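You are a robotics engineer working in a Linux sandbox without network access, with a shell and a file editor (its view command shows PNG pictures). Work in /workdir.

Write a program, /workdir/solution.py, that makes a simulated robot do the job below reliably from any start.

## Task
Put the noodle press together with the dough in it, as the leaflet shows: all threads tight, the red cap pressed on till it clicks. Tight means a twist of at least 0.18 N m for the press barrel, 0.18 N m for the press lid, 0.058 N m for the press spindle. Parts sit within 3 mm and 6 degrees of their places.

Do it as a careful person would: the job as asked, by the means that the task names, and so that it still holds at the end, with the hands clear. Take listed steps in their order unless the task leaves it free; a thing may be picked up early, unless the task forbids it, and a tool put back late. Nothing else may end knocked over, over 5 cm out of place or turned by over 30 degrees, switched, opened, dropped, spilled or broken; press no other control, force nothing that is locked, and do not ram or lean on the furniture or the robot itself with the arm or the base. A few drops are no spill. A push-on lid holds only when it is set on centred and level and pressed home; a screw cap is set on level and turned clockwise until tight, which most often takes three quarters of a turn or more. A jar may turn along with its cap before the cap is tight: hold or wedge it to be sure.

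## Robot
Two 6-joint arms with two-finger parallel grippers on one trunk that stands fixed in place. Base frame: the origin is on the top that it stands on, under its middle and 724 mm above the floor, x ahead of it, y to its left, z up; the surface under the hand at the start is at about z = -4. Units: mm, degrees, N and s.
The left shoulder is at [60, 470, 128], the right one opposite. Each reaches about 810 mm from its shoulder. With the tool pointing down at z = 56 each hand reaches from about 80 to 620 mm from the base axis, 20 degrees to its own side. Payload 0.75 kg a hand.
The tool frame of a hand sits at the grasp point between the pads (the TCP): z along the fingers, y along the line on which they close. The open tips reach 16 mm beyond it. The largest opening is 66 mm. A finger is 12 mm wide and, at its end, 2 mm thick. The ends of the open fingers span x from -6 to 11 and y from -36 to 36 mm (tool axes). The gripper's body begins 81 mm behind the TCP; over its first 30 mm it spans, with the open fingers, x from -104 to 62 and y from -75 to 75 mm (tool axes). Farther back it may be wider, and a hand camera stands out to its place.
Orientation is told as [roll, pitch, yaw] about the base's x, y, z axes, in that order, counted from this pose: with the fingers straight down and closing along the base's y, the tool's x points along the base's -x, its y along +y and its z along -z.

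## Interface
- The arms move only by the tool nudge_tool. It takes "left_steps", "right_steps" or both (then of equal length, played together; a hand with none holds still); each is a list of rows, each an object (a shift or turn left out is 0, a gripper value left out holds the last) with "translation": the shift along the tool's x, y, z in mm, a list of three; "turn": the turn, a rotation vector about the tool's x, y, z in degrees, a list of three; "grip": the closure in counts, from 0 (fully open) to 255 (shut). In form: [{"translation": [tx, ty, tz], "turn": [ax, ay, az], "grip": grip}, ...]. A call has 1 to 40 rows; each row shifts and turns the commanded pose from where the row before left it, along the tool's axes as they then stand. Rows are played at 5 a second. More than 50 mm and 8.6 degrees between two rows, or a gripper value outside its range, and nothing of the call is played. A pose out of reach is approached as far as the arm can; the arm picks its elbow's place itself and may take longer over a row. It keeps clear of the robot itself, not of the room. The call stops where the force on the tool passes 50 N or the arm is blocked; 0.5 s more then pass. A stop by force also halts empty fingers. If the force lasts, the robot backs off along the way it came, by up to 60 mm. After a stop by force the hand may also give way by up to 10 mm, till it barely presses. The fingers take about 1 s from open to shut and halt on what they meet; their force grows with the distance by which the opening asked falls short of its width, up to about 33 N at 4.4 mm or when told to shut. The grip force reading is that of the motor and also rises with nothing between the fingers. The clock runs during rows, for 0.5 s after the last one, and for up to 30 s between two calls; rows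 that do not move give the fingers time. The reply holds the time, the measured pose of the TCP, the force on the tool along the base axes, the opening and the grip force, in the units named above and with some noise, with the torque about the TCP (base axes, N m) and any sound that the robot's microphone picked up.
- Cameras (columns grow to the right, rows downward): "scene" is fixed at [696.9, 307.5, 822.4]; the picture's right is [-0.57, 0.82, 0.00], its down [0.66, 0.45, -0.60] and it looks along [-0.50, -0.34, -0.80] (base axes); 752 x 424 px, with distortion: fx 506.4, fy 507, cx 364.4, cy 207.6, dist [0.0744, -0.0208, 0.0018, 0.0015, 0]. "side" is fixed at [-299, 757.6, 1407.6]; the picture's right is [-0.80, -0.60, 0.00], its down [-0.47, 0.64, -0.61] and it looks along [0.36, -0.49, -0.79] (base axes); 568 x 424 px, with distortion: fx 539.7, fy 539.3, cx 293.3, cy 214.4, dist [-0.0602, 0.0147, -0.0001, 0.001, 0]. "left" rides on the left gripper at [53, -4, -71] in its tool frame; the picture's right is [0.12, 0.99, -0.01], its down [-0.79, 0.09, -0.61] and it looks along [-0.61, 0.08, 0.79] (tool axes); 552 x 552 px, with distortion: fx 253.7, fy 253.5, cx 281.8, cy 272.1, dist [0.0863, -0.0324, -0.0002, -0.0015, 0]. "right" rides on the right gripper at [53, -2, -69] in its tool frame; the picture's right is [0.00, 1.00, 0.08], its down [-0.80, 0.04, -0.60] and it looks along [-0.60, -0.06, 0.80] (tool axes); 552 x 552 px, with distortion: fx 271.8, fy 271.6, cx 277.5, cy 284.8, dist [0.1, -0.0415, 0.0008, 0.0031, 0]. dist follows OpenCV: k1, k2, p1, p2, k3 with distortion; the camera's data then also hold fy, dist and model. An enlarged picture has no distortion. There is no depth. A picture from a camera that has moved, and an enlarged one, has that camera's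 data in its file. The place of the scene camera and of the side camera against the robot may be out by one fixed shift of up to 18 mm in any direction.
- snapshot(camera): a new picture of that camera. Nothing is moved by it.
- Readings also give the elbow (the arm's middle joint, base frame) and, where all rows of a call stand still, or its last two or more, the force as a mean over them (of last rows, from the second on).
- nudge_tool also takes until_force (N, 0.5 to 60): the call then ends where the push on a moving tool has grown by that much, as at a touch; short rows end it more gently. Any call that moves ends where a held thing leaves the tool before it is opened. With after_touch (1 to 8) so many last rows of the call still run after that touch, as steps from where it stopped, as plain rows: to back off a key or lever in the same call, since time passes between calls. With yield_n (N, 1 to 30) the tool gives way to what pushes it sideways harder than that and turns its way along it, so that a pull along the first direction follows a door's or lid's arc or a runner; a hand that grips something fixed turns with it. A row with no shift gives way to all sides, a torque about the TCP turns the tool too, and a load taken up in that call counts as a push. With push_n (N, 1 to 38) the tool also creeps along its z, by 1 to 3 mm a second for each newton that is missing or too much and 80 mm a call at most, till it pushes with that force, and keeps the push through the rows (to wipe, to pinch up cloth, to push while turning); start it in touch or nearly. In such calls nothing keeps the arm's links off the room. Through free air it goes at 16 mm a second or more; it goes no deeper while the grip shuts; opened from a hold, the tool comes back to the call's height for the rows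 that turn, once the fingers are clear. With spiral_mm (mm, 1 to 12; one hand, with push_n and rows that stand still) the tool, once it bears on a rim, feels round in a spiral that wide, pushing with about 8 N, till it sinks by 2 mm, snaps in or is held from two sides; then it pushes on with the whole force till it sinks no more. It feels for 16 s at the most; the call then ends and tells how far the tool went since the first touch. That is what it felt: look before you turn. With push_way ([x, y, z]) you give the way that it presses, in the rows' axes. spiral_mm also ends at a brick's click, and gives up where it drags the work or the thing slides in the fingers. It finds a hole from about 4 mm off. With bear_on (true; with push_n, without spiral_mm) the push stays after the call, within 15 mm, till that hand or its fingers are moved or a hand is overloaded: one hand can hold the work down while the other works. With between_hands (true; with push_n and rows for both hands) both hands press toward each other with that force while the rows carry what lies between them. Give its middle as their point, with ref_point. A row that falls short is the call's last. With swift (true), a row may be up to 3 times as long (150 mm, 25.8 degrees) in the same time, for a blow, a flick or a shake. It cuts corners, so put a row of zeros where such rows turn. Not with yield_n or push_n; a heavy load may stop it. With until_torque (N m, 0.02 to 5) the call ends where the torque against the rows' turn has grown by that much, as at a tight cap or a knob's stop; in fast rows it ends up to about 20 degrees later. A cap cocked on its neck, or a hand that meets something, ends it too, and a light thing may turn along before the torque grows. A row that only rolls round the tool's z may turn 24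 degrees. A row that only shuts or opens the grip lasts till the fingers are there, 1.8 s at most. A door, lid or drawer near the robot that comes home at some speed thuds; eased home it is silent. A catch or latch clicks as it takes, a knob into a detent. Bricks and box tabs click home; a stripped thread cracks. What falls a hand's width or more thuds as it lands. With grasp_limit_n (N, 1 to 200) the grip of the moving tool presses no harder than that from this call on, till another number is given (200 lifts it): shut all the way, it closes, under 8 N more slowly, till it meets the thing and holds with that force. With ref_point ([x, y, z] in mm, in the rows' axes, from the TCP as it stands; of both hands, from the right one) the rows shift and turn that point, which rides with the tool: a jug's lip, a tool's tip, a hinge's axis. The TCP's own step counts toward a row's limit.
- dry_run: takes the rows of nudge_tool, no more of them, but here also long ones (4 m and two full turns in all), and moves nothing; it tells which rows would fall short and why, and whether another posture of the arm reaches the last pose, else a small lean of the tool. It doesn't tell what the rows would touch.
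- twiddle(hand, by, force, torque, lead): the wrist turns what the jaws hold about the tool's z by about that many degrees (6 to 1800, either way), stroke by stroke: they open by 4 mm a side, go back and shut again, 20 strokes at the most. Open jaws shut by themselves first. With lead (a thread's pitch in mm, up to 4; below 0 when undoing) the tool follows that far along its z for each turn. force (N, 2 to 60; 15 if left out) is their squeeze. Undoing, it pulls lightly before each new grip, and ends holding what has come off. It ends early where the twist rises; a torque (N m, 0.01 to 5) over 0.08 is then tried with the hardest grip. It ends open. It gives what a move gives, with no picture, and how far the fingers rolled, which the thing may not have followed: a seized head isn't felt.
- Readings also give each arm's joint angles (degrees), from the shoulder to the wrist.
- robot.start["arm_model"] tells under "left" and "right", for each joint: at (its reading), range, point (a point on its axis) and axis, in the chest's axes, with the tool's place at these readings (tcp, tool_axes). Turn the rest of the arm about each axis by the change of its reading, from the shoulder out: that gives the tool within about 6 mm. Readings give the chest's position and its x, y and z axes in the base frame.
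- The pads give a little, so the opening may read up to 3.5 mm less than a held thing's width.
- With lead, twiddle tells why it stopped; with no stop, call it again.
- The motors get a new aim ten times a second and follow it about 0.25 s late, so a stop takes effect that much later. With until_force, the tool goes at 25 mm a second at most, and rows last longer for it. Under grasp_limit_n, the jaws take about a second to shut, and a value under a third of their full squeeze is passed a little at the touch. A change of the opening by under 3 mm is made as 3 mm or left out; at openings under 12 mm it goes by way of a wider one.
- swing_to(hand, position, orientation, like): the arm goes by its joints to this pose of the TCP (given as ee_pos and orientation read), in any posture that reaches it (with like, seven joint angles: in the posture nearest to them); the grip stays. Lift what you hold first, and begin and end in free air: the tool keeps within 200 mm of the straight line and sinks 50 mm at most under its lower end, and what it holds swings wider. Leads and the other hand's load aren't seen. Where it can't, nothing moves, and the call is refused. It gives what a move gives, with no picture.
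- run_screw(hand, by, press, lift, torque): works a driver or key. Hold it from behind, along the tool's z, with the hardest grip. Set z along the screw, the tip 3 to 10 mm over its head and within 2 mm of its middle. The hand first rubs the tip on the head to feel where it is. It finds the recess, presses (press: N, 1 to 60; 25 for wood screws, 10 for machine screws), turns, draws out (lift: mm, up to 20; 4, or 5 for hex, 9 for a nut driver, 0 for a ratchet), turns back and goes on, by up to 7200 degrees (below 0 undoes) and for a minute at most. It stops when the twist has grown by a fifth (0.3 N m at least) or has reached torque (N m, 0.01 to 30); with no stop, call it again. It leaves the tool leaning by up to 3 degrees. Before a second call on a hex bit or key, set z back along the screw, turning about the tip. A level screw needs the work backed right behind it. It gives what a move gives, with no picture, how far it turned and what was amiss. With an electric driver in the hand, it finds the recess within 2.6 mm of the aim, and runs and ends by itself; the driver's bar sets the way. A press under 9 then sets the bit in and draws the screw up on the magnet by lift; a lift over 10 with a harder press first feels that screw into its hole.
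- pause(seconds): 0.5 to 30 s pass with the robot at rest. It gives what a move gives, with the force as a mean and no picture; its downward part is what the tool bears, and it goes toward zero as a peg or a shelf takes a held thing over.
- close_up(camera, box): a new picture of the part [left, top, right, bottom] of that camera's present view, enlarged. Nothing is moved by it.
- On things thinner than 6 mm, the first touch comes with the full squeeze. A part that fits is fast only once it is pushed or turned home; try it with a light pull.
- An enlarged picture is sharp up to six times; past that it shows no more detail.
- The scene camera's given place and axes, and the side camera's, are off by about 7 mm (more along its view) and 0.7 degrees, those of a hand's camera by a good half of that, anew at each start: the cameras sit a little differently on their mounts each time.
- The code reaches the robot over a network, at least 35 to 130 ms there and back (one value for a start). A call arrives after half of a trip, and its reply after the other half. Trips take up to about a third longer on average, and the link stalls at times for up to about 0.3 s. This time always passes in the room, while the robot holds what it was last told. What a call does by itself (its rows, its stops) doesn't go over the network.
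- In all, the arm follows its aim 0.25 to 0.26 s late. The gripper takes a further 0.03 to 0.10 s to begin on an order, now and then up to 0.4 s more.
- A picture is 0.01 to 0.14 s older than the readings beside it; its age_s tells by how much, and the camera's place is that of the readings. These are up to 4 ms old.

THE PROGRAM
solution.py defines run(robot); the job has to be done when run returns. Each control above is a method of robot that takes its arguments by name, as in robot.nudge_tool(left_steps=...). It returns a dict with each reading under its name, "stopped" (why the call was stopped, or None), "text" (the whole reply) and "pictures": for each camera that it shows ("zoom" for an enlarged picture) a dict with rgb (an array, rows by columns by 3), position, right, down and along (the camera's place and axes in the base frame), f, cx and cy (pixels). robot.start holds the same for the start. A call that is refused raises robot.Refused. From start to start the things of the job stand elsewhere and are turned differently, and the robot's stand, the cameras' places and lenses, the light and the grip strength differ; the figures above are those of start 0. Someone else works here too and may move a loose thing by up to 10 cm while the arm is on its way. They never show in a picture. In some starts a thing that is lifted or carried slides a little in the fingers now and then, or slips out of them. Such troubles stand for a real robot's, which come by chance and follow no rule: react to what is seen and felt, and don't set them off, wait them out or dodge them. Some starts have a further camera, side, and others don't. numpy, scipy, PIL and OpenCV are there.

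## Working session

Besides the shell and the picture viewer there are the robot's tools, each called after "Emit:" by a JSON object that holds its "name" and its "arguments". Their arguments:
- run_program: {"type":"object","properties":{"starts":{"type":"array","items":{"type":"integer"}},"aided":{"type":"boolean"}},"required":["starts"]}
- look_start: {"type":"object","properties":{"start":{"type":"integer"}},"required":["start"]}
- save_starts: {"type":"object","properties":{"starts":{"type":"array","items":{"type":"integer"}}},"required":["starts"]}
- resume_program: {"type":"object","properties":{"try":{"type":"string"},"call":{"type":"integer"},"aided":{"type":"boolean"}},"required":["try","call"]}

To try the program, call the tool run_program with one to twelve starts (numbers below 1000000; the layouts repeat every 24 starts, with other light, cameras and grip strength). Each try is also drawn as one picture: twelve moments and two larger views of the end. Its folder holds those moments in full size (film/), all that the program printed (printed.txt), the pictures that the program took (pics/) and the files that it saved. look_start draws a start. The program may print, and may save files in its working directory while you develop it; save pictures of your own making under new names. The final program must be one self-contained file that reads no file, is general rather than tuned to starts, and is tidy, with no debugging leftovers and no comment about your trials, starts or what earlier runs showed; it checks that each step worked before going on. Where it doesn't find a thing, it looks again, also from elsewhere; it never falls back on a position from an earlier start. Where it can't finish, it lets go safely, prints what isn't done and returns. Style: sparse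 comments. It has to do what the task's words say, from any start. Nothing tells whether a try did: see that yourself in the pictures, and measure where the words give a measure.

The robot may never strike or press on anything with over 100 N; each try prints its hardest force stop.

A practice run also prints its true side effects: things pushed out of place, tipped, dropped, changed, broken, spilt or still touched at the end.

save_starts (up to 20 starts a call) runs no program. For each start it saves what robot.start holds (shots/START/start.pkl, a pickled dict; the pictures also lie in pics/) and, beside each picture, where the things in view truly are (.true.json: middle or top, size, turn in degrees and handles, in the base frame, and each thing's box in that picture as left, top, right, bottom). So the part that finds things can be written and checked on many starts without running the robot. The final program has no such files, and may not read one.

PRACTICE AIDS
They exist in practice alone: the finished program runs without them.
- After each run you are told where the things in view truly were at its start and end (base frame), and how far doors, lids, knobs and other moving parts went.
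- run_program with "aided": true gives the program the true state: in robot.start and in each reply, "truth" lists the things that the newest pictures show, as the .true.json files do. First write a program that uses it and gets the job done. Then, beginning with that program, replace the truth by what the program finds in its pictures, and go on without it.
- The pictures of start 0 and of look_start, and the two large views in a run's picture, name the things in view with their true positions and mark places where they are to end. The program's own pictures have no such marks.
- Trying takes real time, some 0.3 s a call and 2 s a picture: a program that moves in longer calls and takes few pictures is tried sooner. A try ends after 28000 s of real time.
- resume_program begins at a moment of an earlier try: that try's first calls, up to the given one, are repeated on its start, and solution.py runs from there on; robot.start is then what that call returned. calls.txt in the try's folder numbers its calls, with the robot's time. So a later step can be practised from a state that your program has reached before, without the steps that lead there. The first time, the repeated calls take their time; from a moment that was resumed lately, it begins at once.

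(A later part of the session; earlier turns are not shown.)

```bash
cd /workdir && cat src/e_arm.py src/f_calib.py
```

```text
# ---------------------------------------------------------------- arms

LINKS = np.array([[0, 0, 0], [0, 0, 0], [59.55, 0, 300], [0, 0, 200], [0, 0, 100], [0, 0, 199.72]])
JOINT_AXES = (Z, Y, Y, Z, Y, Z)
JOINT_LOW = np.radians([-170, -23, 34, -130, 14, -171])
JOINT_HIGH = np.radians([170, 66, 165, 130, 123, 171])
USUAL_JOINTS = np.radians([0, 20, 70, 0, 90, 0])
# Prior spread of joint offsets, joint gains, sag per N m, base shift and camera mount.
ERROR_SPREAD = np.r_[np.radians([2, 1, 1, 4, 2.5, 1.5]), [0.003] * 6, np.radians([0.03, 0.1]),
                     [1.5] * 3, [0.4, 0.3, 0.6], np.radians([0.1] * 3)]
GIVE = np.radians([0, 0.165, 0.14, 0.5, 0.5, 0])
WIDEST = 66.0


class Trouble(Exception):
    """A step did not go as planned."""


class Kinematics:
    """One arm's chain, as its motors read it and, with the estimated errors, as it truly stands."""

    def __init__(self, shoulder):
        self.shoulder = shoulder
        self.errors = np.zeros(len(ERROR_SPREAD))

    def forward(self, q):
        axes, at, lines = np.eye(3), self.shoulder, []
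        for link, axis, angle in zip(LINKS, JOINT_AXES, q):
            at = at + axes @ link
            axes = axes @ rot(axis * angle)
            lines.append((axes @ axis, at))
        return frame(axes, at), *np.swapaxes(lines, 0, 1)

    def inverse(self, pose, roll=0.0):
        wrist = pose[:3, 3] - LINKS[5, 2] * pose[:3, 2] - self.shoulder
        upper, fore, far = length(LINKS[2]), 300.0, length(wrist)
        crook = math.atan2(LINKS[2, 0], LINKS[2, 2])
        bend = math.acos(max(-1.0, min(1.0, (far ** 2 - upper ** 2 - fore ** 2) / (2 * upper * fore))))
        lean = math.acos(wrist[2] / far) - math.atan2(fore * math.sin(bend), upper + fore * math.cos(bend))
        waist = math.atan2(wrist[1], wrist[0])
        m = (rot(Z * waist) @ rot(Y * (lean + bend))).T @ pose[:3, :3]
        return np.array([waist, lean - crook, bend + crook, math.atan2(m[1, 2], m[0, 2]),
                         math.acos(np.clip(m[2, 2], -1, 1)),
                         roll + wrapped(math.atan2(m[2, 1], -m[2, 0]) - roll, 2 * math.pi)])

    def jacobian(self, q, point):
        _, axes, origins = self.forward(q)
        return np.hstack([np.cross(axes, point - origins), axes]).T

    def gravity(self, q, load=0.0):
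        pose, axes, o = self.forward(q)
        centres = np.array([0.3 * o[1] + 0.7 * o[2], (o[2] + o[3]) / 2, (o[3] + o[4]) / 2,
                            carry(pose, [-8, 0, -116]), o[5]])
        weights = 0.00981 * np.array([0.8, 0.32, 0.41, 0.72, load]) * (np.arange(1, 6) >= np.arange(6)[:, None])
        lever = weights @ centres - weights.sum(1)[:, None] * o
        return lever[:, 0] * axes[:, 1] - lever[:, 1] * axes[:, 0]

    def error_terms(self, q, load):
        return np.hstack([np.eye(6), np.diag(q - USUAL_JOINTS), np.diag(self.gravity(q, load) - 4)[:, 1:3]])

    def true_pose(self, q, load=0.0):
        return shift(*self.errors[14:17]) @ self.forward(q + self.error_terms(q, load) @ self.errors[:14])[0]

    def true_inverse(self, pose, roll=0.0, load=0.0):
        q = self.inverse(shift(*-self.errors[14:17]) @ pose, roll)
        return q - self.error_terms(q - self.errors[:6], load) @ self.errors[:14]

    def lag(self, q, load):
        """How far the joints' aims have to lead them: against gravity, and either way against friction."""
        torque = self.gravity(q, load)
        return -GIVE * torque, np.radians([0.27, 0.12 + 0.075 * abs(torque[1]), 0.42, 0.07, 0.05, 0.25])


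def within_limits(q, margin=0.0):
    return bool(np.all(q > JOINT_LOW + math.radians(margin)) and np.all(q < JOINT_HIGH - math.radians(margin)))


def dense(stops):
    return np.vstack([stops[0]] + [np.linspace(a, b, 2 + int((abs(b - a) * [20, 20, 20, 8, 8, 6]).max()))[1:]
                                   for a, b in zip(stops, stops[1:])])


def row(step):
    return {"translation": step[:3, 3].tolist(), "turn": np.degrees(rotvec(step)).tolist()}


class Arm(Kinematics):
    def __init__(self, robot, name):
        start, model = robot.start, robot.start["arm_model"][name]
        chest = frame(np.array(start["chest axes"]).T, start["chest position"])
        super().__init__(np.round(chest[:3, 3]) + model["point"][1])
        self.robot, self.name, self.side = robot, name, np.sign(self.shoulder[1])
        self.lens = start["pictures"].get(name) or robot.snapshot(camera=name)["pictures"][name]
        tool = chest @ frame(np.array(model["tool_axes"]).T, model["tcp"])
        self.given_mount = inv(rigid(tool)) @ camera_pose(self.lens)
        self.mount = self.given_mount
        self.load, self.held, self.clicked, self.dead_ends = 0.0, None, False, []
        self.read(start)
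        self.forget_aim()

    def read(self, reply):
        self.reply = reply
        self.gap = reply[self.name + "_finger_gap"]
        axes = Rotation.from_euler("xyz", reply[self.name + "_orientation"], degrees=True).as_matrix() @ DOWN
        pose = frame(axes, reply[self.name + "_ee_pos"])
        q = np.radians(np.delete(reply[self.name + "_joint angles"], 2))
        q[[0, 3, 5]] *= -self.side
        weight = np.repeat([1 / 0.08, 1 / 0.0007], 3)
        self.q = q + np.linalg.lstsq(np.vstack([self.jacobian(q, pose[:3, 3]) * weight[:, None], np.eye(6) / 0.0005]),
                                     np.r_[difference(pose, self.forward(q)[0]) * weight, np.zeros(6)], rcond=None)[0]
        return reply

    @property
    def tool(self):
        return self.true_pose(self.q, self.load)

    @property
    def camera(self):
        return self.tool @ moved(self.mount, self.errors[17:])

    def joints_for(self, pose, roll=None):
        return self.true_inverse(pose, self.q[5] if roll is None else roll, self.load)

    def play(self, rows, **options):
        try:
            self.read(self.robot.nudge_tool(**{self.name + "_steps": rows}, **options))
        except self.robot.Refused as refusal:
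            self.forget_aim()
            raise Trouble(f"a move of the {self.name} arm was refused: {refusal}") from refusal
        self.clicked |= "snap" in self.reply["text"] or "click" in self.reply["text"]
        if self.reply["stopped"]:
            self.forget_aim()
        return self.reply

    def forget_aim(self):
        self.aim, self.unsure = self.q + self.lag(self.q, self.load)[0], True

    def steer(self, aims, still=1, **options):
        """Play rows through these joint aims."""
        poses = [self.forward(q)[0] for q in [self.aim, *aims]]
        rows = [row(inv(a) @ b) for a, b in zip(poses, poses[1:])] + [{}] * still
        self.aim = aims[-1]
        for first in range(0, len(rows), 40):
            if self.play(rows[first:first + 40], **options)["stopped"]:
                raise Trouble(f"the {self.name} arm was stopped: {self.reply['stopped']}")

    def follow(self, path, speed=30.0, free=True):
        """Follow a path of joint readings, at most speed mm a row, easing in and out."""
        path = dense([self.q, *path])
        poses = [self.forward(q)[0] for q in path]
        steps = np.array([difference(b, a) for a, b in zip(poses, poses[1:])])
        cost = np.maximum(np.linalg.norm(steps[:, :3], axis=1) / speed, np.linalg.norm(steps[:, 3:], axis=1) / 0.125)
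        cost = np.r_[0, np.cumsum(np.maximum(cost, abs(np.diff(path[:, 2])) / 0.12) + 1e-6)]
        pace = np.convolve(np.ones(math.ceil(cost[-1])), np.ones(3 if cost[-1] * speed > 12 else 2))
        marks = np.cumsum(pace) / pace.sum() * cost[-1]
        aims, last = [], self.q
        sag, friction = self.lag(last, self.load)
        way = np.clip((self.aim - last - sag) / friction, -1, 1)
        for q in np.array([np.interp(marks, cost, joint) for joint in path.T]).T:
            sag, friction = self.lag(q, self.load)
            way, last = np.clip(way + 6 * (q - last) / friction, -1, 1), q
            aims.append(q + sag + 0.95 * way * friction)
        self.steer(aims)
        if free:
            self.learn_aim(poses[-1])

    def learn_aim(self, expected):
        """The commanded pose cannot be read, so it is tracked by where free moves end."""
        miss = difference(self.forward(self.q)[0], expected)
        self.unsure |= length(miss[:3]) > 5 or length(miss[3:]) > 0.025
        miss *= 1 if self.unsure else np.repeat([0.4, 0.15], 3)
        self.aim, self.unsure = self.inverse(moved(self.forward(self.aim)[0], miss), self.aim[5]), False

    def line(self, start, goal, roll):
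        step = difference(goal, start)
        path = []
        for share in np.linspace(0, 1, 2 + int(length(step[:3]) / 12 + length(step[3:]) / 0.1))[1:]:
            path.append(self.joints_for(moved(start, share * step), roll))
            roll = path[-1][5]
        return path

    def glide(self, goal, speed=12.0, free=True):
        self.follow(self.line(self.tool, goal, self.q[5]), speed, free)

    def miss(self, goal, point):
        return difference(goal @ shift(*point), self.tool @ shift(*point))

    def settle(self, goal, point, across, height, tries=6):
        """Come down to the goal. The joints stick on short moves, so a miss is mended by a new approach."""
        for attempt in range(tries):
            if attempt:
                self.glide(shift(z=9) @ goal, 6, free=False)
            self.glide(goal, 6 if attempt else 10)
            miss, slack = self.miss(goal, point), 1 + 0.12 * attempt
            if length(miss[:2]) < across * slack and abs(miss[2]) < height * slack and length(miss[3:]) < 0.02:
                return True
        return False

    def bear(self, force):
        """Press straight down from where the tool stands, with about this force."""
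        torque = -force / 1000 * self.jacobian(self.q, self.forward(self.q)[0][:3, 3])[2]
        sag, friction = self.lag(self.q, self.load)
        aim = self.q + sag + GIVE * torque + 0.6 * friction * np.clip(torque, -1, 1)
        self.steer(list(np.linspace(self.aim, np.r_[aim[:5], self.aim[5]], 2 + int(force / 5))[1:]), still=0)

    def set_gap(self, gap, force=200):
        grip = int(np.clip(round(255 * (1 - gap / WIDEST)), 0, 255))
        self.play([{"grip": grip}, {}, {}], grasp_limit_n=force)

    def snap_round(self, points):
        lens, p = self.lens, carry(inv(self.camera), points)
        p = np.clip(p[:, :2] / np.maximum(p[:, 2:], 5), -1.15, 1.15)
        r = np.minimum((p ** 2).sum(1, keepdims=True), 1.3)
        p = p * (1 + lens["dist"][0] * r + lens["dist"][1] * r * r) * lens["f"] + [lens["cx"], lens["cy"]]
        p /= len(lens["rgb"])
        side = np.clip(np.ptp(p, axis=0).max(), 0.2, 1)
        return self.snap(*np.clip((p.min(0) + p.max(0) - side) / 2, 0, 1 - side), side)

    def snap(self, left, top, side):
        """An enlarged picture of a square, given in shares of the hand camera's view."""
        left, top, side = (int(share * len(self.lens["rgb"])) for share in (left, top, side))
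        box = [left, top, left + side, top + side]
        picture = self.robot.close_up(camera=self.name, box=box)["pictures"]["zoom"]
        self.q = self.inverse(camera_pose(picture) @ inv(self.given_mount), self.q[5])
        view = View(picture["rgb"], picture["f"], (picture["cx"], picture["cy"]), self.camera)
        Fingers(self.gap).cover(view, self.tool)
        return view


def camera_pose(picture):
    return rigid(frame(np.array([picture["right"], picture["down"], picture["along"]]).T, picture["position"]))


# ---------------------------------------------------------------- calibration

def calibrate_mount(arm, roll):
    """Find the camera's true place on the hand from the outline of the fingers at two openings."""
    arm.follow([np.radians([-35 * arm.side, 0, 90, 0, 90, roll])], 40)
    shots = []
    for gap in (24.0, WIDEST):
        arm.set_gap(gap)
        view = arm.snap_round(carry(arm.tool, [[4, -62, 0], [4, 62, 0]]))
        shots.append((View(view.rgb, view.f, view.centre, arm.given_mount), Fingers(arm.gap)))
    mount, support = fit_mount(shots, arm.given_mount)
    if support > 0.6:
        arm.mount = mount
    return arm.mount is mount


def fit_mount(shots, given):
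    grid = np.stack(np.meshgrid(*[np.arange(-n, n + 1, 1.0) for n in (14, 12, 18)]), -1).reshape(-1, 3)
    merit = -1e-4 * (grid ** 2).sum(1)
    for view, fingers in shots:
        points, _, normals, _ = outline(view, Body([fingers], np.eye(4), 1.0))
        normals *= 4 * np.sign(points[:, 1:2])
        grey, pixels = view.blurred(1.5).mean(2), view.project(points[::2] + grid[:, None])
        merit += np.clip(lookup(grey, pixels - normals[::2]) - lookup(grey, pixels + normals[::2]), -0.4, 0.4).mean(1)
    eye, offset = frame(at=given[:3, 3]), shift(*grid[np.argmax(merit)])

    def hand(x):
        return offset @ moved(eye, x) @ inv(eye)

    spread = np.repeat([1.5, 0.005], 3)
    fit = Fit([view for view, _ in shots], lambda x: [Body([f], hand(x), 1.0) for _, f in shots], spread, paired=True)
    return inv(hand(fit.x)) @ given, fit.support


class Calibration:
    """Both arms' errors, the parts' scale and the board's height, from sightings of things upright on the board."""

    def __init__(self, arms):
        self.arms, self.sightings = arms, []
        self.scale, self.board = 0.955, 7.0

    def add(self, arm, mark, pose, height, covariance):
        """pose is that of the point which lies height (unscaled) above the foot of the thing called mark."""
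        seen = inv(arm.camera) @ pose
        seen[:3, 3] /= self.scale
        noise = covariance[:5, :5] + np.diag([0.3, 0.3, 0.4, 0.003, 0.003]) ** 2
        self.sightings.append((arm, arm.q, arm.error_terms(arm.q, arm.load), mark, seen, height,
                               np.linalg.inv(np.linalg.cholesky(noise))))

    def count(self, arm):
        return sum(sighting[0] is arm for sighting in self.sightings)

    def doubt(self, arm):
        """Roughly by how many radians the arm's camera may still be misjudged."""
        return 0.05 / (1 + self.count(arm)) ** 1.5

    def linearised(self, sighting, marks):
        arm, q, terms, mark, seen, height, whiten = sighting
        size = len(ERROR_SPREAD)
        q = q + terms @ arm.errors[:14]
        tool = arm.forward(q)[0]
        camera = tool @ moved(arm.mount, arm.errors[17:])
        pose = camera @ frame(seen, seen[:3, 3] * self.scale)
        ray, axes = pose[:3, 3] - camera[:3, 3], tool[:3, :3]
        slope = np.zeros((6, 2 * size + 2 + 2 * len(marks)))
        own = slope[:, self.arms.index(arm) * size:]
        own[:, :14] = arm.jacobian(q, pose[:3, 3]) @ terms
        own[:3, 14:23] = np.hstack([np.eye(3), axes, np.cross(axes.T, ray).T])
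        own[3:, 20:23] = axes
        slope[:3, 2 * size:2 * size + 2] = np.c_[ray / self.scale - height * Z, -Z]
        slope[:2, 2 * size + 2 + 2 * marks.index(mark):][:, :2] = -np.eye(2)
        miss = np.r_[pose[:3, 3] + arm.errors[14:17] - (self.board + height * self.scale) * Z, -pose[1, 2], pose[0, 2]]
        return whiten @ slope[:5], whiten @ miss

    def solve(self, rounds=1):
        marks = list(dict.fromkeys(s[3] for s in self.sightings))
        spread = np.r_[ERROR_SPREAD, ERROR_SPREAD, 0.025, 6.0, [1e4] * 2 * len(marks)]
        size = len(ERROR_SPREAD)
        for _ in range(rounds):
            slope, miss = map(np.array, zip(*[self.linearised(s, marks) for s in self.sightings]))
            slope *= spread
            now = np.r_[self.arms[0].errors, self.arms[1].errors, self.scale - 0.955, self.board - 7.0,
                        np.zeros(2 * len(marks))] / spread
            weight = np.ones(len(miss))
            for _ in range(6):
                a = (slope * weight[:, None, None]).reshape(-1, len(now))
                step = -np.linalg.solve(a.T @ a + np.eye(len(now)), a.T @ (miss * weight[:, None]).ravel() + now)
                self.misses = ((miss + slope @ step) ** 2).sum(1)
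                weight = (1 + self.misses / 12) ** -0.5
            step *= spread
            for k, arm in enumerate(self.arms):
                arm.errors = arm.errors + step[k * size:(k + 1) * size]
            self.scale += step[2 * size]
            self.board += step[2 * size + 1]
```

```bash
cd /workdir && cat src/g_world.py src/h_sight.py
```

```text
# ---------------------------------------------------------------- the parts and the room between them

TIP = np.array([3.0, 0.0, 15.0])
REST = np.radians([-8, -15, 100, 0, 95, 0])


class Part:
    """A part is held where it is width wide, with the fingertips at the height tips.

    Coming down on the press it first meets it at the height entry, and it ends at the height seat.
    """

    def __init__(self, name, solids, tips, width, entry, seat, mass, force=200, twist=0.0):
        self.name, self.solids, self.tips, self.width = name, solids, tips, width
        self.entry, self.seat, self.mass, self.force, self.twist = entry, seat, mass, force, twist
        self.hull = [(s.place, s.a[:, 0].max() * (1.3 if isinstance(s, Square) else 1), *np.sort(s.a[:, 1])[[0, -1]])
                     for s in solids]
        self.cloud = np.vstack([carry(place, ring(radius, z, 10)) for place, radius, low, high in self.hull
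                                for z in np.linspace(low, high, 2 + int((high - low) / 30))])
        self.radius, self.height = np.hypot(*self.cloud.T[:2]).max(), self.cloud[:, 2].max()
        self.rise = self.height - tips + 25
        self.anchor, self.base, self.moves = None, None, 0
        self.lost, self.fallen, self.misses = True, False, []

    def miss(self):
        """Note that the part is not where it was thought to be."""
        self.lost = self.fallen = True
        self.misses.append(self.pose[:3, 3])

    def put(self, arm, pose, held=False):
        """Note the pose relative to the arm, so that it gains from later calibration."""
        self.anchor, self.base = (arm, None if held else arm.q, arm.load, rigid(inv(arm.tool) @ pose)), None

    def attach(self, base, relative):
        self.base = base, relative

    @property
    def pose(self):
        if self.base:
            return self.base[0].pose @ self.base[1]
        arm, q, load, relative = self.anchor
        return (arm.tool if q is None else arm.true_pose(q, load)) @ relative


def ring(radius, z, count):
    angles = np.arange(count) * 2 * math.pi / count
    return np.c_[radius * np.cos(angles), radius * np.sin(angles), np.full(count, z)]


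def block(xs, ys, zs):
    return np.stack(np.meshgrid(xs, ys, zs), -1).reshape(-1, 3).astype(float)


def finger_cloud(gap):
    slices = [block(np.linspace(-1.5 - 0.37 * d, 9 + 0.2 * d, 3), gap / 2 + np.linspace(0, 2 + 0.44 * d, 2), [15.5 - d])
              for d in (0, 8, 18, 30, 45, 60, 78)]
    return np.vstack([points * [1, side, 1] for points in slices for side in (-1, 1)])


PALM = np.vstack([block(np.linspace(-40, 62, 6), np.linspace(-75, 75, 9), [-81, -111]),
                  block([-104, -83, -62], np.linspace(-40, 40, 5), [-81, -111, -140]),
                  block([-45, 0, 45], [-45, 0, 45], [-140, -170, -200]),
                  block([42, 66], [-14, 14], [-68])])


def hull_distance(points, hull):
    """The least distance from the points to cylinders, each given as frame, radius, low and high end."""
    least = math.inf
    for place, radius, low, high in hull:
        x, y, z = carry(inv(place), points).T
        out, along = np.hypot(x, y) - radius, np.maximum(low - z, z - high)
        least = min(least, np.where((out > 0) & (along > 0), np.hypot(out, along), np.maximum(out, along)).min())
    return least


class Bench:
    """Where everything is, and how the arms get about between the things."""

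    def __init__(self, robot):
        self.arms = self.left, self.right = [Arm(robot, "left"), Arm(robot, "right")]
        self.calibration = Calibration(self.arms)
        self.parts = [Part("stand", STAND, 65.5, 52.6, 0, 0, 0.25),
                      Part("die", DIE, 4.5, 45.8, 74, 70, 0.05),
                      Part("barrel", BARREL, 73, 54, 74, 62, 0.12, twist=0.18),
                      Part("dough", DOUGH, 36, 39, 157, 80, 0.06, force=3),
                      Part("piston", PISTON, 15.5, 14, 157, 131, 0.02),
                      Part("lid", LID, 20, 26, 157, 145, 0.06, twist=0.18),
                      Part("spindle", SPINDLE, 55, 21.8, 175, 157, 0.05, twist=0.058),
                      Part("handle", HANDLE, 3.5, 20.8, 248, 224, 0.05),
                      Part("cap", CAP, 4, 20, 248, 238, 0.0)]
        (self.stand, self.die, self.barrel, self.dough, self.piston, self.lid, self.spindle, self.handle,
         self.cap) = self.parts
        self.marks = [self.stand, self.die, self.piston, self.lid]
        self.press, self.fixtures = [self.stand], []
        self.board = shift(318, -28)

    @property
    def scale(self):
        return self.calibration.scale

    @property
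    def level(self):
        return self.calibration.board

    def body(self, part, pose=None):
        return Body(part.solids, part.pose if pose is None else pose, self.scale)

    def cloud(self, part, pose=None):
        return carry(part.pose if pose is None else pose, part.cloud * self.scale)

    def middle(self, part, pose=None):
        return carry(part.pose if pose is None else pose, Z * part.height * self.scale / 2)

    def inset(self, points):
        """How far the points lie inside the board's edge."""
        return (BOARD[:2] * self.scale - abs(carry(inv(self.board), points)[..., :2])).min(-1)

    def grounded(self, points):
        """The points of the board, or of the table beside it, that lie under these."""
        return points * [1, 1, 0] + Z * (self.level - BOARD[2] * (self.inset(points) < 0))[..., None]

    def on_press(self, part):
        if part.lost or part is self.stand:
            return not part.lost and len(self.press) > 1
        middle = self.middle(part)
        return bool(self.stand.anchor) and apart(middle, self.stand.pose[:3, 3]) < 40 and middle[2] > self.level + 55

    def hull(self, part, pose=None):
        pose, s = part.pose if pose is None else pose, self.scale
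        if part is self.handle and part in self.press:
            return [(pose, 66 * s, -part.seat * s, part.height * s)]
        legs = [(pose, 66 * s, 0, 42 * s), (pose, 50 * s, 0, 54 * s)] * (part is self.stand)
        return [(pose @ frame(m, m[:3, 3] * s), r * s, low * s, high * s) for m, r, low, high in part.hull] + legs

    def others(self, *but):
        return [part for part in self.parts if part.anchor and part not in but]

    def known(self, *but):
        return [part for part in self.others(*but) if not (self.stand if part in self.press else part).lost]

    def neighbours(self, part, within):
        """The loose parts near this one, the nearest first."""
        gaps = {other: apart(self.middle(other), self.middle(part)) for other in self.known(part, *self.press)}
        return sorted((other for other in gaps if gaps[other] < within), key=gaps.get)

    def obstacles(self, *but):
        robot = [(shift(), 50, 0, 600)] + [(shift(*arm.shoulder), 105, -200, 25) for arm in self.arms]
        return robot + [cylinder for part in self.others(*but) for cylinder in self.hull(part)]

    def clearance(self, points, obstacles):
        """The least distance from the points to the obstacles and to the leaflet, which leans behind the board."""
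        x, y, z = carry(inv(self.board), points).T
        leaflet = np.maximum(0.9 * (170 * self.scale - x) + 0.43 * z, abs(y) - 250)
        return min(hull_distance(points, obstacles), leaflet.min())

    def arm_cloud(self, arm, q, hand):
        origins = arm.forward(q)[2]
        forearm = np.linspace(origins[2], origins[4], 8)[2:, None] + 32 * np.array([X, -X, Y, -Y, -Z])
        return np.vstack([carry(arm.true_pose(q, arm.load), hand), *forearm])

    def hand_cloud(self, arm):
        held = [carry(inv(arm.tool), self.cloud(arm.held))] if arm.held else []
        return np.vstack([PALM, finger_cloud(arm.gap), *held])

    def raised(self, arm, q, hand, floor):
        """Joints with the hand lifted above floor, and drawn in so that the elbow stays bent."""
        pose = arm.forward(q)[0]
        far = max(576, length(carry(pose, -LINKS[5]) - arm.shoulder))
        pose[2, 3] += max(0, floor - carry(pose, hand)[:, 2].min())
        wrist = carry(pose, -LINKS[5]) - arm.shoulder
        pose[:2, 3] -= unit(wrist[:2]) * max(0, length(wrist[:2]) - math.sqrt(max(far ** 2 - wrist[2] ** 2, 9e4)))
        return np.clip(arm.inverse(pose, q[5]), JOINT_LOW, JOINT_HIGH)

    def room(self, arm, path):
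        hand = self.hand_cloud(arm)
        points = np.vstack([self.arm_cloud(arm, q, hand) for q in path])
        return min(self.clearance(points, self.obstacles(arm.held)), points[:, 2].min() - self.level)

    def way_up(self, arm, q):
        """The roomiest way from these joints to above everything, turning waist and wrist on the way."""
        hand, ways = self.hand_cloud(arm), []
        for waist, roll, low in itertools.product((0, -0.07, 0.07, -0.2, 0.2, -0.4, 0.4), (0, -1, 1), (70, 160)):
            aside = q + [waist, 0, 0, 0, 0, roll]
            legs = (q, 70), (aside, low), (aside, 280)
            stops = [q] + [self.raised(arm, at, hand, self.level + floor) for at, floor in legs]
            ways.append((min(self.room(arm, dense(stops)), 25) - 5 * abs(waist) - abs(roll), stops))
        return best_of(ways)[1]

    def travel(self, arm, goal):
        """Go to these joints by the lowest way that leaves room."""
        hand, ends, ways = self.hand_cloud(arm), (arm.q, goal), []
        wanted = min(25, self.room(arm, ends) - 2)
        far = np.linalg.norm(carry(arm.tool, hand) - carry(arm.true_pose(goal), hand), axis=1).min() > 60
        for floor in (0, 70, 115, 150, 190, 230, 280)[2 * far:]:
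            path = dense([arm.q, *[self.raised(arm, q, hand, self.level + floor) for q in ends], goal])
            ways.append((self.room(arm, path), path))
            if ways[-1][0] >= wanted:
                break
        else:
            path = dense(self.way_up(arm, arm.q) + self.way_up(arm, goal)[::-1])
            ways.append((self.room(arm, path), path))
        clear, path = best_of(ways)
        if clear < min(wanted - 3, 3):
            arm.dead_ends.append(arm.true_pose(goal)[:3, 3])
            raise Trouble(f"the {arm.name} arm has no free way")
        arm.follow(path, 28 if arm.held else 40)

    def park(self, arm):
        rest = REST * [arm.side, 1, 1, 1, 1, 1]
        if abs(arm.q - rest).max() > 0.1:
            self.travel(arm, rest)


# ---------------------------------------------------------------- looking

# The tilts at which each part can come to rest, the likeliest first.
TILTS = {"stand": (0,), "die": (0, 90), "barrel": (93, 0, 180), "dough": (0, 90), "piston": (0, 139, 90),
         "lid": (0, 143, 90, 180), "spindle": (0, 85), "handle": (0,), "cap": (0, 90, 180)}


def upright(pose):
    return frame(swing(pose[:3, 2], Z) @ pose, pose[:3, 3])


def tilt_of(pose):
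    return angle_between(pose[:3, 2], Z)


def lying(pose):
    return abs(pose[2, 2]) < 0.5


def better(*fits):
    return max(fits, key=lambda fit: fit.support - 0.05 * (tilt_of(fit.pose) > 170))


class Watcher(Bench):
    """Finds and measures the parts with the hands' cameras."""

    def picture(self, arm, points, margin):
        sideways = np.vstack([arm.camera[:3, :2].T, -arm.camera[:3, :2].T])
        return arm.snap_round((points + margin * sideways[:, None]).reshape(-1, 3))

    def turned(self, part, pose, rotation):
        """The pose after a rotation, given in the base's axes, about the part's middle."""
        middle = shift(*self.middle(part, pose))
        return middle @ rotation @ inv(middle) @ pose

    def resting(self, part):
        pose = part.pose
        return self.turned(part, pose, swing(pose[:3, 2], Z)) if tilt_of(pose) < 5 + 200 * self.doubt else pose

    def rest(self, part, tilt):
        """The part's pose when it rests at this tilt with its middle over the origin."""
        pose = turn(Y, -tilt) @ shift(z=-part.height * self.scale / 2)
        return shift(z=-self.cloud(part, pose)[:, 2].min()) @ pose

    def rests(self, part, tilt):
        period = 360 if tilt % 180 else 180 if part is self.handle else 1
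        return [turn(Z, yaw) @ self.rest(part, tilt) for yaw in range(0, period, 12)]

    @property
    def doubt(self):
        return max(self.calibration.doubt(arm) for arm in self.arms)

    def match(self, view, part, poses, shifts, spread, others=()):
        """The best fit from these guesses; a part that lies is tried both ways round."""
        def fitted(guesses):
            bodies = likeliest(view, [[self.body(part, pose)] for pose in guesses], shifts, others)
            return fit_rigid([view], bodies, shift(*self.middle(part, bodies[0].pose)), spread, others)

        fit = fitted(poses)
        return better(fit, fitted([self.turned(part, fit.pose, turn(Z, 180))])) if lying(fit.pose) else fit

    def credible(self, part, fit):
        """The dough's soft outline fits many things, so more is asked of it, and it cannot lie in the barrel's wall."""
        if part is self.dough and self.on_press(part):
            x, y, z = carry(inv(self.stand.pose), fit.pose[:3, 3])
            if math.hypot(x, y) > 6 and z < (part.entry - 15) * self.scale:
                return False
        return fit.count >= 40 and fit.support > (0.68 if part is self.dough else 0.45)

    def locate(self, arm, part, reach=6.0):
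        """Measure a part that is within reach mm of where it is thought to be."""
        pose, doubt = self.resting(part), self.calibration.doubt(arm)
        if part in (self.dough, self.cap) and tilt_of(pose) < 1 and not self.on_press(part):
            pose = frame(pose, self.grounded(pose[:3, 3]))
        view = self.picture(arm, self.cloud(part, pose), reach + 3)
        others = [self.body(other) for other in self.known(part)]
        spread = np.r_[1.0, 1.0, 1.5 + 80 * doubt, [0.012 + doubt] * 3]
        if part is self.handle or tilt_of(pose) > 1:
            spread[2:] += [1.5, 0.04, 0.04, 0.04]
        elif part in (self.dough, self.cap):
            spread[2:] *= 0.05
        shifts = level_grid(reach, max(1.0, reach / 20))
        fit = self.match(view, part, [pose], shifts, spread, others)
        for tilt in TILTS[part.name] * part.fallen:
            guesses = [shift(*self.grounded(self.middle(part))) @ rest for rest in self.rests(part, tilt)]
            fit = better(fit, self.match(view, part, guesses, shifts, [1, 1, 1.5, 0.02, 0.02, 0.1], others))
        if part is self.handle or (fit.support < 0.58 and part not in (self.dough, self.spindle)):
            tilted = [self.turned(part, fit.pose, turn(axis, lean)) for axis in ring(1, 0, 12) for lean in (8, 16, 26)]
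            fit = better(fit, self.match(view, part, tilted, level_grid(6, 1.0), spread * 2, others))
        if part is self.spindle:
            spun_round = [fit.pose @ turn(Z, yaw) for yaw in range(0, 90, 5)]
            fit = self.match(view, part, spun_round, level_grid(0.4, 0.4), [*spread[:5], 0.05], others)
        if not self.credible(part, fit):
            return False
        part.moves += int(apart(fit.pose[:3, 3], pose[:3, 3]) > 5 + 1500 * self.doubt)
        part.put(arm, fit.pose)
        sunk = self.level - part.pose[2, 3]
        if abs(sunk) < 5 + 600 * doubt and tilt_of(part.pose) < 4 + 400 * doubt:
            if part not in self.marks:
                ray = self.middle(part) - view.eye
                part.put(arm, shift(*ray * sunk / ray[2]) @ part.pose)
            elif fit.support > 0.55:
                self.calibration.add(arm, (part.name, part.moves), frame(part.pose, self.middle(part)),
                                     part.height / 2, fit.covariance)
                self.calibration.solve(2)
        return True

    def locate_press(self, arm, reach=6.0):
        """Measure what has been built so far, most closely at its top."""
        fixed = [part for part in self.press if part is self.stand or part.twist]
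        top = shift(z=(fixed[-1].seat + fixed[-1].height) * self.scale)
        cloud = np.vstack([self.cloud(part) for part in fixed])
        view = self.picture(arm, cloud[cloud[:, 2] > cloud[:, 2].max() - 110], reach + 3)
        others = [self.body(other) for other in self.known(*fixed)]
        bodies = likeliest(view, [[self.body(part) for part in fixed]], level_grid(reach, max(1.0, reach / 20)), others)
        fit = fit_rigid([view], bodies, bodies[0].pose @ top, [1.0, 1.0, 1.5, 0.012, 0.012, 0.03], others)
        if not self.credible(self.stand, fit):
            return False
        self.stand.put(arm, upright(fit.pose @ top) @ inv(top))
        return True

    def check_press(self, arm):
        self.stand.lost = not self.locate_press(arm, 10) and not self.locate_press(arm, 45)
        if self.stand.lost:
            raise Trouble("the press is not where it was")

    def squashed(self, arm):
        """The dough as the fingers flatten it."""
        pose = self.dough.pose
        squash = np.diag([1, min(1, arm.gap / (self.dough.width * self.scale)), 1, 1])
        return Body([Lathe(DOUGH[0].a, squash, range(9), 0.6)],
                    pose @ turn(Z, heading((inv(pose) @ arm.tool)[:3, 1]) - 90), self.scale)

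    def measure_held(self, arm):
        """Measure how the held part sits between the fingers, where it may have slid or swung."""
        part, tips = arm.held, arm.tool @ shift(*TIP)
        view = self.picture(arm, self.cloud(part), 12)
        spread = {self.dough: [1.5, 0.1, 2.5, 0.001, 0.001, 0.001],
                  self.cap: [1.5, 0.5, 1.5, 0.004, 0.008, 0.004]}.get(part, [1.5, 1.0, 2.0, 0.03, 0.05, 0.03])
        fit = fit_rigid([view], [self.squashed(arm) if part is self.dough else self.body(part)], tips, spread)
        if fit.support < 0.65 and part is not self.dough:
            swung = [[self.body(part, tips @ turn(Y, lean) @ inv(tips) @ part.pose)] for lean in range(-24, 25, 3)]
            bodies = likeliest(view, swung, level_grid(10, 1.0) @ tips[:3, [0, 2, 1]].T)
            fit = better(fit, fit_rigid([view], bodies, tips, spread))
        if fit.support < 0.45:
            return False
        part.put(arm, fit.pose, held=True)
        return True

    def vantages(self, arm, part):
        """Joints from which the camera sees the part, in order round it."""
        middle, hand, obstacles, found = self.middle(part), self.hand_cloud(arm), self.obstacles(arm.held), []
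        outward = heading(middle - arm.shoulder)
        for yaw in range(-150, 151, 30):
            for lean in (0, 15, 30, 45):
                pose = (shift(*middle) @ turn(Z, outward) @ turn(Y, -lean) @ turn(Z, yaw) @ frame(DOWN)
                        @ shift(-5, 0, -65 - 0.6 * part.radius - 0.5 * part.height))
                q = arm.joints_for(pose, 0)
                if within_limits(q, 2) and self.clearance(self.arm_cloud(arm, q, hand), obstacles) > 30:
                    eye = carry(pose, arm.mount[:3, 3])
                    if hull_distance(np.linspace(middle, eye, 20), self.obstacles(part)) > 10:
                        found.append(q)
                        break
        return found
```

```bash
cd /workdir && cat src/i_seek.py src/j_hands.py
```

```text
# ---------------------------------------------------------------- searching

# In the order of the search: the part's redness, blueness and brightness against the wood, as logarithms,
# and the least mark for a find.
LOOKS = {"cap": (0.61, 0.05, -0.7, 0.35), "die": (0.03, -0.42, -0.04, 0.5), "stand": (-0.13, 0.25, -0.05, 0.4),
         "piston": (-0.15, 0.29, 0.3, 0.5), "lid": (-0.08, 0.08, -0.12, 0.48), "dough": (-0.1, 0.07, 0.2, 0.6),
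         "barrel": (-0.11, 0.23, -0.02, 0.47), "handle": (-0.09, 0.2, -0.56, 0.42),
         "spindle": (-0.08, 0.18, -0.26, 0.35)}
STEEL_MIRRORING_WOOD = (-0.055, 0.12, -0.3)
# Where the left hand looks from (x, y, z, outward lean, yaw); the right one mirrors it.
LOOKOUTS = [(243, 200, 310, 0, 0), (450, 220, 300, 14, 180), (330, 200, 310, 0, -70), (300, 330, 310, 0, 70),
            (170, 230, 290, -20, 0)]


def skin(solids, count=48):
    """Points spread evenly over the solids' faces."""
    faces = [(solid, i) for solid in solids for i in range(len(solid.a))]
    area = np.cumsum([0] + [length(solid.d[i]) * (solid.a[i, 0] + solid.d[i, 0] / 2) for solid, i in faces])
    points = []
    for k, u in enumerate(np.interp((np.arange(count) + 0.5) / count * area[-1], area, range(len(area)))):
        solid, i = faces[int(u)]
        r, z = solid.a[i] + u % 1 * solid.d[i]
        points.append(carry(solid.place @ turn(Z, 137.5 * k), [r, 0, z]))
    return np.array(points)


class Seeker(Watcher):
    """Searches the board and the table round it for the parts."""

    def look_out(self, arm, x, y, z, lean, yaw):
        pose = shift(x, y * arm.side, z) @ turn(Y, -lean) @ turn(Z, yaw * arm.side) @ frame(DOWN)
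        goal = np.clip(arm.joints_for(pose, 0), JOINT_LOW, JOINT_HIGH)
        if arm.held or self.clearance(self.arm_cloud(arm, goal, self.hand_cloud(arm)), self.obstacles()) < 20:
            return []
        self.travel(arm, goal)
        if arm.gap < WIDEST - 4:
            arm.set_gap(WIDEST)
        return [(arm, arm.q, arm.snap(left, 0, 0.62)) for left in (0, 0.38)]

    def find_board(self, views):
        corners = np.array([[1, 1, 0], [-1, 1, 0], [-1, -1, 0], [1, -1, 0], [1, 1, 0]]) * BOARD * self.scale
        rim = np.vstack([np.linspace(a, b, 25) for a, b in zip(corners, corners[1:])]) + Z * self.level
        ways = np.repeat(unit(np.diff(corners, axis=0)), 25, axis=0)
        for reach, sigma in ((120, 5), (24, 2)):
            shifts, found = level_grid(reach, reach / 14), []
            for yaw in np.linspace(-0.1, 0.1, 13) * reach:
                pose = self.board @ turn(Z, yaw)
                points, tangents = carry(pose, rim), ways @ pose[:3, :3].T
                marks = sum(v.likeness(points + shifts[:, None], v.normals(points, tangents), sigma) for v in views)
                found.append((marks.max(), shift(*shifts[np.argmax(marks)]) @ pose))
            self.board = best_of(found)[1]

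    def tints(self, view):
        """The view's colours against the wood, with the parts already found left out."""
        red, green, blue = np.moveaxis(np.log(view.rgb.astype(np.float32) + 10), 2, 0)
        tints, free = np.dstack([red - green, blue - green, green]), view.free.copy()
        for part in self.known():
            cv2.fillConvexPoly(free, cv2.convexHull(np.int32(view.project(self.cloud(part)).clip(-9e3, 9e3))), 0)
        wood = carry(self.board, block(np.linspace(-130, 130, 30), np.linspace(-350, 350, 60), [self.level]))
        wood = lookup(tints, view.project(wood[view.shows(wood)]))
        return (tints - np.median(wood, axis=0)) * free[..., None] if len(wood) > 50 else 0 * tints

    def finds(self, view, part, rests):
        """Marks and poses for the places where the view has the part's colour and something of its outline."""
        tints, points = self.tints(view), skin(part.solids) * self.scale
        usual = np.array(STEEL_MIRRORING_WOOD if part is self.barrel and not lying(rests[0]) else LOOKS[part.name][:3])

        def oddness(places):
            tint = lookup(tints, view.project(places)).mean(-2)
            spread = ([0.025, 0.04, 0.11] + abs(usual) * [0.1, 0.2, 0.05]) * ([1.2, 1.2, 2] if part.fallen else 1)
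            return np.linalg.norm((tint - usual) / spread, axis=-1)

        def mark(body):
            hidden = 1 - view.shows(self.cloud(part, body.pose)).mean()
            alike = agreement(view, [body], np.zeros((1, 3)), 1.0)[0]
            return alike - 0.08 * oddness(carry(body.pose, points)) - hidden

        spots = block(np.arange(-320, 300 if part.fallen else 185, 5), np.arange(-560, 560, 5), [0])
        spots = self.grounded(carry(self.board, spots[(spots[:, 0] < 175) | (abs(spots[:, 1]) > 230)]))
        spots = spots[view.shows(spots) & (np.linalg.norm((spots - view.eye)[:, :2], axis=1) < 420)]
        striking = cv2.dilate(np.linalg.norm(tints * [3, 3, 1], axis=2), np.ones((5, 5))) > 0.25
        spots = spots[lookup(striking, view.project(spots + Z * 10)) | (len(rests) == 1)]
        odd, rough = np.array([oddness(spots[:, None] + carry(pose, points[::2])) for pose in rests]), []
        while len(rough) < 25 and odd.size and odd.min() < 6:
            best = np.argmin(odd.min(0))
            guesses = [[self.body(part, shift(*spots[best]) @ rests[k])] for k in np.argsort(odd[:, best])[:2]]
            rough += likeliest(view, guesses, level_grid(14, 2))
            odd[:, np.linalg.norm(spots - spots[best], axis=1) < 18] = math.inf
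        for body in sorted(rough, key=mark)[-3:]:
            spot = shift(*self.grounded(self.middle(part, body.pose)))
            guesses = [spot @ pose for pose in rests]
            fit = self.match(view, part, guesses, level_grid(12, 2), [2, 2, 5, 0.03, 0.03, 0.06])
            sunk = max(0, spot[2, 3] - self.cloud(part, fit.pose)[:, 2].min() - 600 * self.doubt)
            ray = spot[:3, 3] - view.eye
            yield (fit.support + mark(fit.bodies[0])) / 2, shift(*ray * sunk / ray[2]) @ fit.pose

    def unlikeliness(self, part, pose):
        """What speaks against a find, such as another part's place or one that was tried in vain."""
        middle = self.middle(part, pose)
        taken = any(apart(middle, self.middle(other)) < 25 for other in self.known(part))
        drawn = self.clearance(middle[None], self.obstacles(*self.parts)) < 0
        tried = sum(apart(pose[:3, 3], at) < 25 for at in part.misses)
        beside, capsized = self.inset(middle) < -15, tilt_of(pose) > 170
        return 0.3 * taken + 0.3 * drawn + 0.1 * tried + 0.06 * beside + 0.05 * capsized

    def find(self, part, shots):
        """Look for the part resting as it last did or, if it may have fallen, in any way it can."""
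        tilts = sorted(TILTS[part.name], key=lambda tilt: abs(tilt - tilt_of(part.pose)) if part.anchor else 0)
        found = [(mark - self.unlikeliness(part, pose), pose, arm, q) for tilt in (tilts if part.fallen else tilts[:1])
                 for arm, q, view in shots for mark, pose in self.finds(view, part, self.rests(part, tilt))]
        if found and best_of(found)[0] > LOOKS[part.name][3]:
            _, pose, arm, q = best_of(found)
            part.anchor, part.lost, part.moves = (arm, q, 0.0, inv(arm.true_pose(q)) @ pose), False, part.moves + 1

    def survey(self, with_board=False):
        """Find all loose parts anew, looking from more places for as long as one is missing."""
        loose, all_shots = [getattr(self, name) for name in LOOKS], []
        loose = [part for part in loose if part not in (self.left.held, self.right.held, *self.press[1:])
                 and not self.on_press(part)]
        for part in loose:
            part.lost = True
        for places in (LOOKOUTS[:2], LOOKOUTS[2:3], LOOKOUTS[3:]):
            if any(part.lost for part in loose):
                shots = [shot for arm in self.arms for place in places for shot in self.look_out(arm, *place)]
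                if with_board and not all_shots:
                    self.find_board([view for *_, view in shots])
                all_shots += shots
                for part in sorted(loose, key=lambda each: each.fallen):
                    if part.lost:
                        self.find(part, shots)
        for part in loose:
            if part.lost and not part.fallen:
                part.fallen = True
                self.find(part, all_shots)

    def inspect(self, part):
        """Take a closer look at the part with the nearer arm."""
        arm = min(self.arms, key=lambda each: apart(each.shoulder, self.middle(part)))
        self.park(self.arms[arm is self.left])
        found = self.vantages(arm, part)
        if found:
            self.travel(arm, found[len(found) // 2])
            if not self.locate(arm, part, 25):
                part.miss()
                raise Trouble(f"the {part.name} is not where it was")

    def orbit(self, arm):
        """Look at the nearest parts from several sides, which tells the arm's errors."""
        marks = sorted((part for part in self.marks if not part.lost),
                       key=lambda part: apart(part.pose[:3, 3], arm.shoulder) - 300 * (part is self.stand))
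        self.park(self.arms[arm is self.left])
        for part in marks[:3]:
            found = self.vantages(arm, part)
            if found and self.calibration.count(arm) < 6:
                for k in np.linspace(0, len(found) - 1, 6 if self.calibration.count(arm) < 3 else 4)[1:-1]:
                    self.travel(arm, found[round(k)])
                    self.locate(arm, part, 45)
        self.park(arm)


# ---------------------------------------------------------------- taking and setting down

# The fingers cross the part's axis at this height and tilt, and their tips end depth beyond it.
Hold = collections.namedtuple("Hold", "height width tilt depth aside", defaults=(0, 0, TIP[0]))
EASIEST = 18.0


class Handler(Seeker):
    """Takes parts from the board and sets them down again."""

    def hand_at(self, pose, hold, yaw=0):
        return (pose @ shift(z=hold.height * self.scale) @ turn(Z, yaw + 180 * (hold.tilt < 0)) @ turn(Y, hold.tilt)
                @ frame(DOWN) @ shift(-hold.aside, 0, hold.depth - TIP[2]))

    def usual_hold(self, part):
        return Hold(part.tips, part.width, aside=0 if part.twist else TIP[0])

    def opening(self, hold):
        return min(WIDEST, hold.width * self.scale + 16)

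    def ease(self, arm, part, hold, poses):
        """Marks for bringing the hand down to each of these poses; below zero it cannot be done."""
        fingers, obstacles, marks = finger_cloud(self.opening(hold)), self.obstacles(part), []
        for pose in poses:
            q, mark = arm.joints_for(pose, 0), -100.0
            above = (arm.joints_for(p, q[5]) for p in (shift(z=part.rise) @ pose, pose @ shift(z=-part.rise)))
            if within_limits(q, 13 if part is self.stand else 5) and all(within_limits(p, 3) for p in above):
                tips = carry(pose, fingers)
                room = min(self.clearance(self.arm_cloud(arm, q, np.vstack([PALM, fingers])), obstacles) - 3,
                           carry(pose, PALM)[:, 2].min() - self.level - 9,
                           20 * ((tips - self.grounded(tips))[:, 2].min() + 7))
                strain = 0.1 * abs(q[5]) + 2 * max(0, 0.95 - q[2]) + max(0, 0.5 - q[4])
                barred = any(length((pose[:3, 3] - at) * [1, 1, 0.3]) < 25 for at in arm.dead_ends)
                mark = min(room, EASIEST) / (1 + strain) - 100 * barred
            marks.append(mark)
        return np.array(marks)

    def grasps(self, arm, part, hold):
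        """The best mark and yaw for taking the part with this hold."""
        pose = self.grasp_frame(part)
        yaws = (0, 180) if part is self.handle else (0,) if 30 < tilt_of(pose) < 170 else range(0, 360, 20)
        return best_of(zip(self.ease(arm, part, hold, [self.hand_at(pose, hold, yaw) for yaw in yaws]), yaws))

    def grasp_frame(self, part):
        """The part's pose, spun so that its x points up if it lies and ahead if it stands."""
        pose = self.resting(part)
        if part is self.handle:
            return pose
        return pose @ turn(Z, heading(pose[2 if 30 < tilt_of(pose) < 170 else 0, :2]))

    def shut(self, arm, part, width):
        arm.set_gap(0, part.force)
        for _ in range(2):
            if part is self.dough and width * self.scale - arm.gap < 2.2:
                arm.set_gap(arm.gap + 10, part.force)
                arm.set_gap(0, part.force)
        if arm.gap < width / 3:
            part.miss()
        if not -2.5 < width * self.scale - arm.gap < (9 if part is self.dough else 5.5):
            raise Trouble(f"the fingers did not close on the {part.name}")
        arm.held = part

    def open(self, arm, gap):
        if arm.held:
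            arm.held.put(arm, arm.held.pose)
        arm.held, arm.load = None, 0.0
        arm.bear(0)
        arm.set_gap(gap)

    def grasp(self, arm, part, hold):
        self.park(self.arms[arm is self.left])
        arm.set_gap(self.opening(hold))
        for attempt in range(4):
            mark, yaw = self.grasps(arm, part, hold)
            if mark < 0:
                raise Trouble(f"there is no room to take the {part.name}")
            planned = self.hand_at(self.grasp_frame(part), hold, yaw)
            self.travel(arm, arm.joints_for(shift(z=part.rise) @ planned, 0))
            if not self.locate(arm, part, 12) and not (self.locate(arm, part, 45) and self.locate(arm, part)):
                part.miss()
                raise Trouble(f"the {part.name} is not where it was")
            goal = self.hand_at(self.grasp_frame(part), hold, yaw)
            near = self.neighbours(part, 95) if mark < 13 and not attempt else []
            for other in near:
                self.locate(arm, other, 18)
            if not near and apart(goal[:3, 3], planned[:3, 3]) < 10 and length(difference(goal, planned)[3:]) < 0.15:
                break
        else:
            raise Trouble(f"the {part.name} does not keep still")
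        arm.glide(shift(z=12) @ goal)
        arm.settle(goal, TIP, 1.0, 1.2)
        self.shut(arm, part, hold.width)
        held = inv(arm.tool) @ (self.grasp_frame(part) @ turn(Z, yaw) if abs(hold.tilt) > 35 else self.resting(part))
        held[1, 3] -= carry(held, Z * hold.height * self.scale)[1]
        arm.load, self.hold = part.mass, hold
        part.moves, part.fallen = part.moves + 1, False
        part.put(arm, arm.tool @ held, held=True)

    def take(self, arm, part, hold):
        self.grasp(arm, part, hold)
        arm.glide(shift(z=40 if part is self.spindle or self.on_press(part) else 25) @ arm.tool, 8)
        self.check_held(arm)

    def still_holds(self, arm):
        arm.set_gap(0, arm.held.force)
        return arm.gap > self.hold.width / 3 and self.measure_held(arm)

    def check_held(self, arm):
        if arm.gap < self.hold.width / 3 or not self.measure_held(arm):
            raise Trouble(f"the {arm.held.name} is not in the hand")

    def placing(self, arm, part, hold, spot, tilt):
        """The best mark and pose for leaving the part at this spot and tilt."""
        poses = [shift(*spot) @ turn(Z, yaw) @ self.rest(part, tilt) for yaw in range(0, 360, 20)]
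        marks = self.ease(arm, part, hold, [self.hand_at(pose, hold) for pose in poses])
        if tilt > 70 and marks.max() > 0:
            later = [self.hand_at(pose, hold._replace(tilt=way * (tilt - 38))) for way in (-1, 1) for pose in poses]
            marks = np.minimum(marks, 3 * self.ease(arm, part, hold, later).reshape(2, -1).max(0))
        return best_of(zip(marks, poses))

    def set_down(self, arm, pose):
        part = arm.held
        self.travel(arm, arm.joints_for(shift(z=25) @ self.hand_at(pose, self.hold), 0))
        self.check_held(arm)
        goal = frame(swing(part.pose[:3, 2], pose[:3, 2]) @ part.pose, pose[:3, 3]) @ inv(part.pose) @ arm.tool
        arm.glide(shift(z=8) @ goal, 8)
        arm.glide(shift(z=-3) @ goal, 3, free=False)
        if part.pose[2, 3] > pose[2, 3] + 6:
            raise Trouble(f"something is in the way of the {part.name}")
        self.let_go(arm, self.opening(self.hold))
        part.fallen = tilt_of(pose) > 10
        if not self.locate(arm, part, 30 if part.fallen else 10):
            part.fallen = True
            raise Trouble(f"the {part.name} did not stay where it was put")

    def let_go(self, arm, gap):
        rise = arm.held.rise
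        self.open(arm, gap)
        arm.glide(arm.tool @ shift(z=-rise), 8)
```

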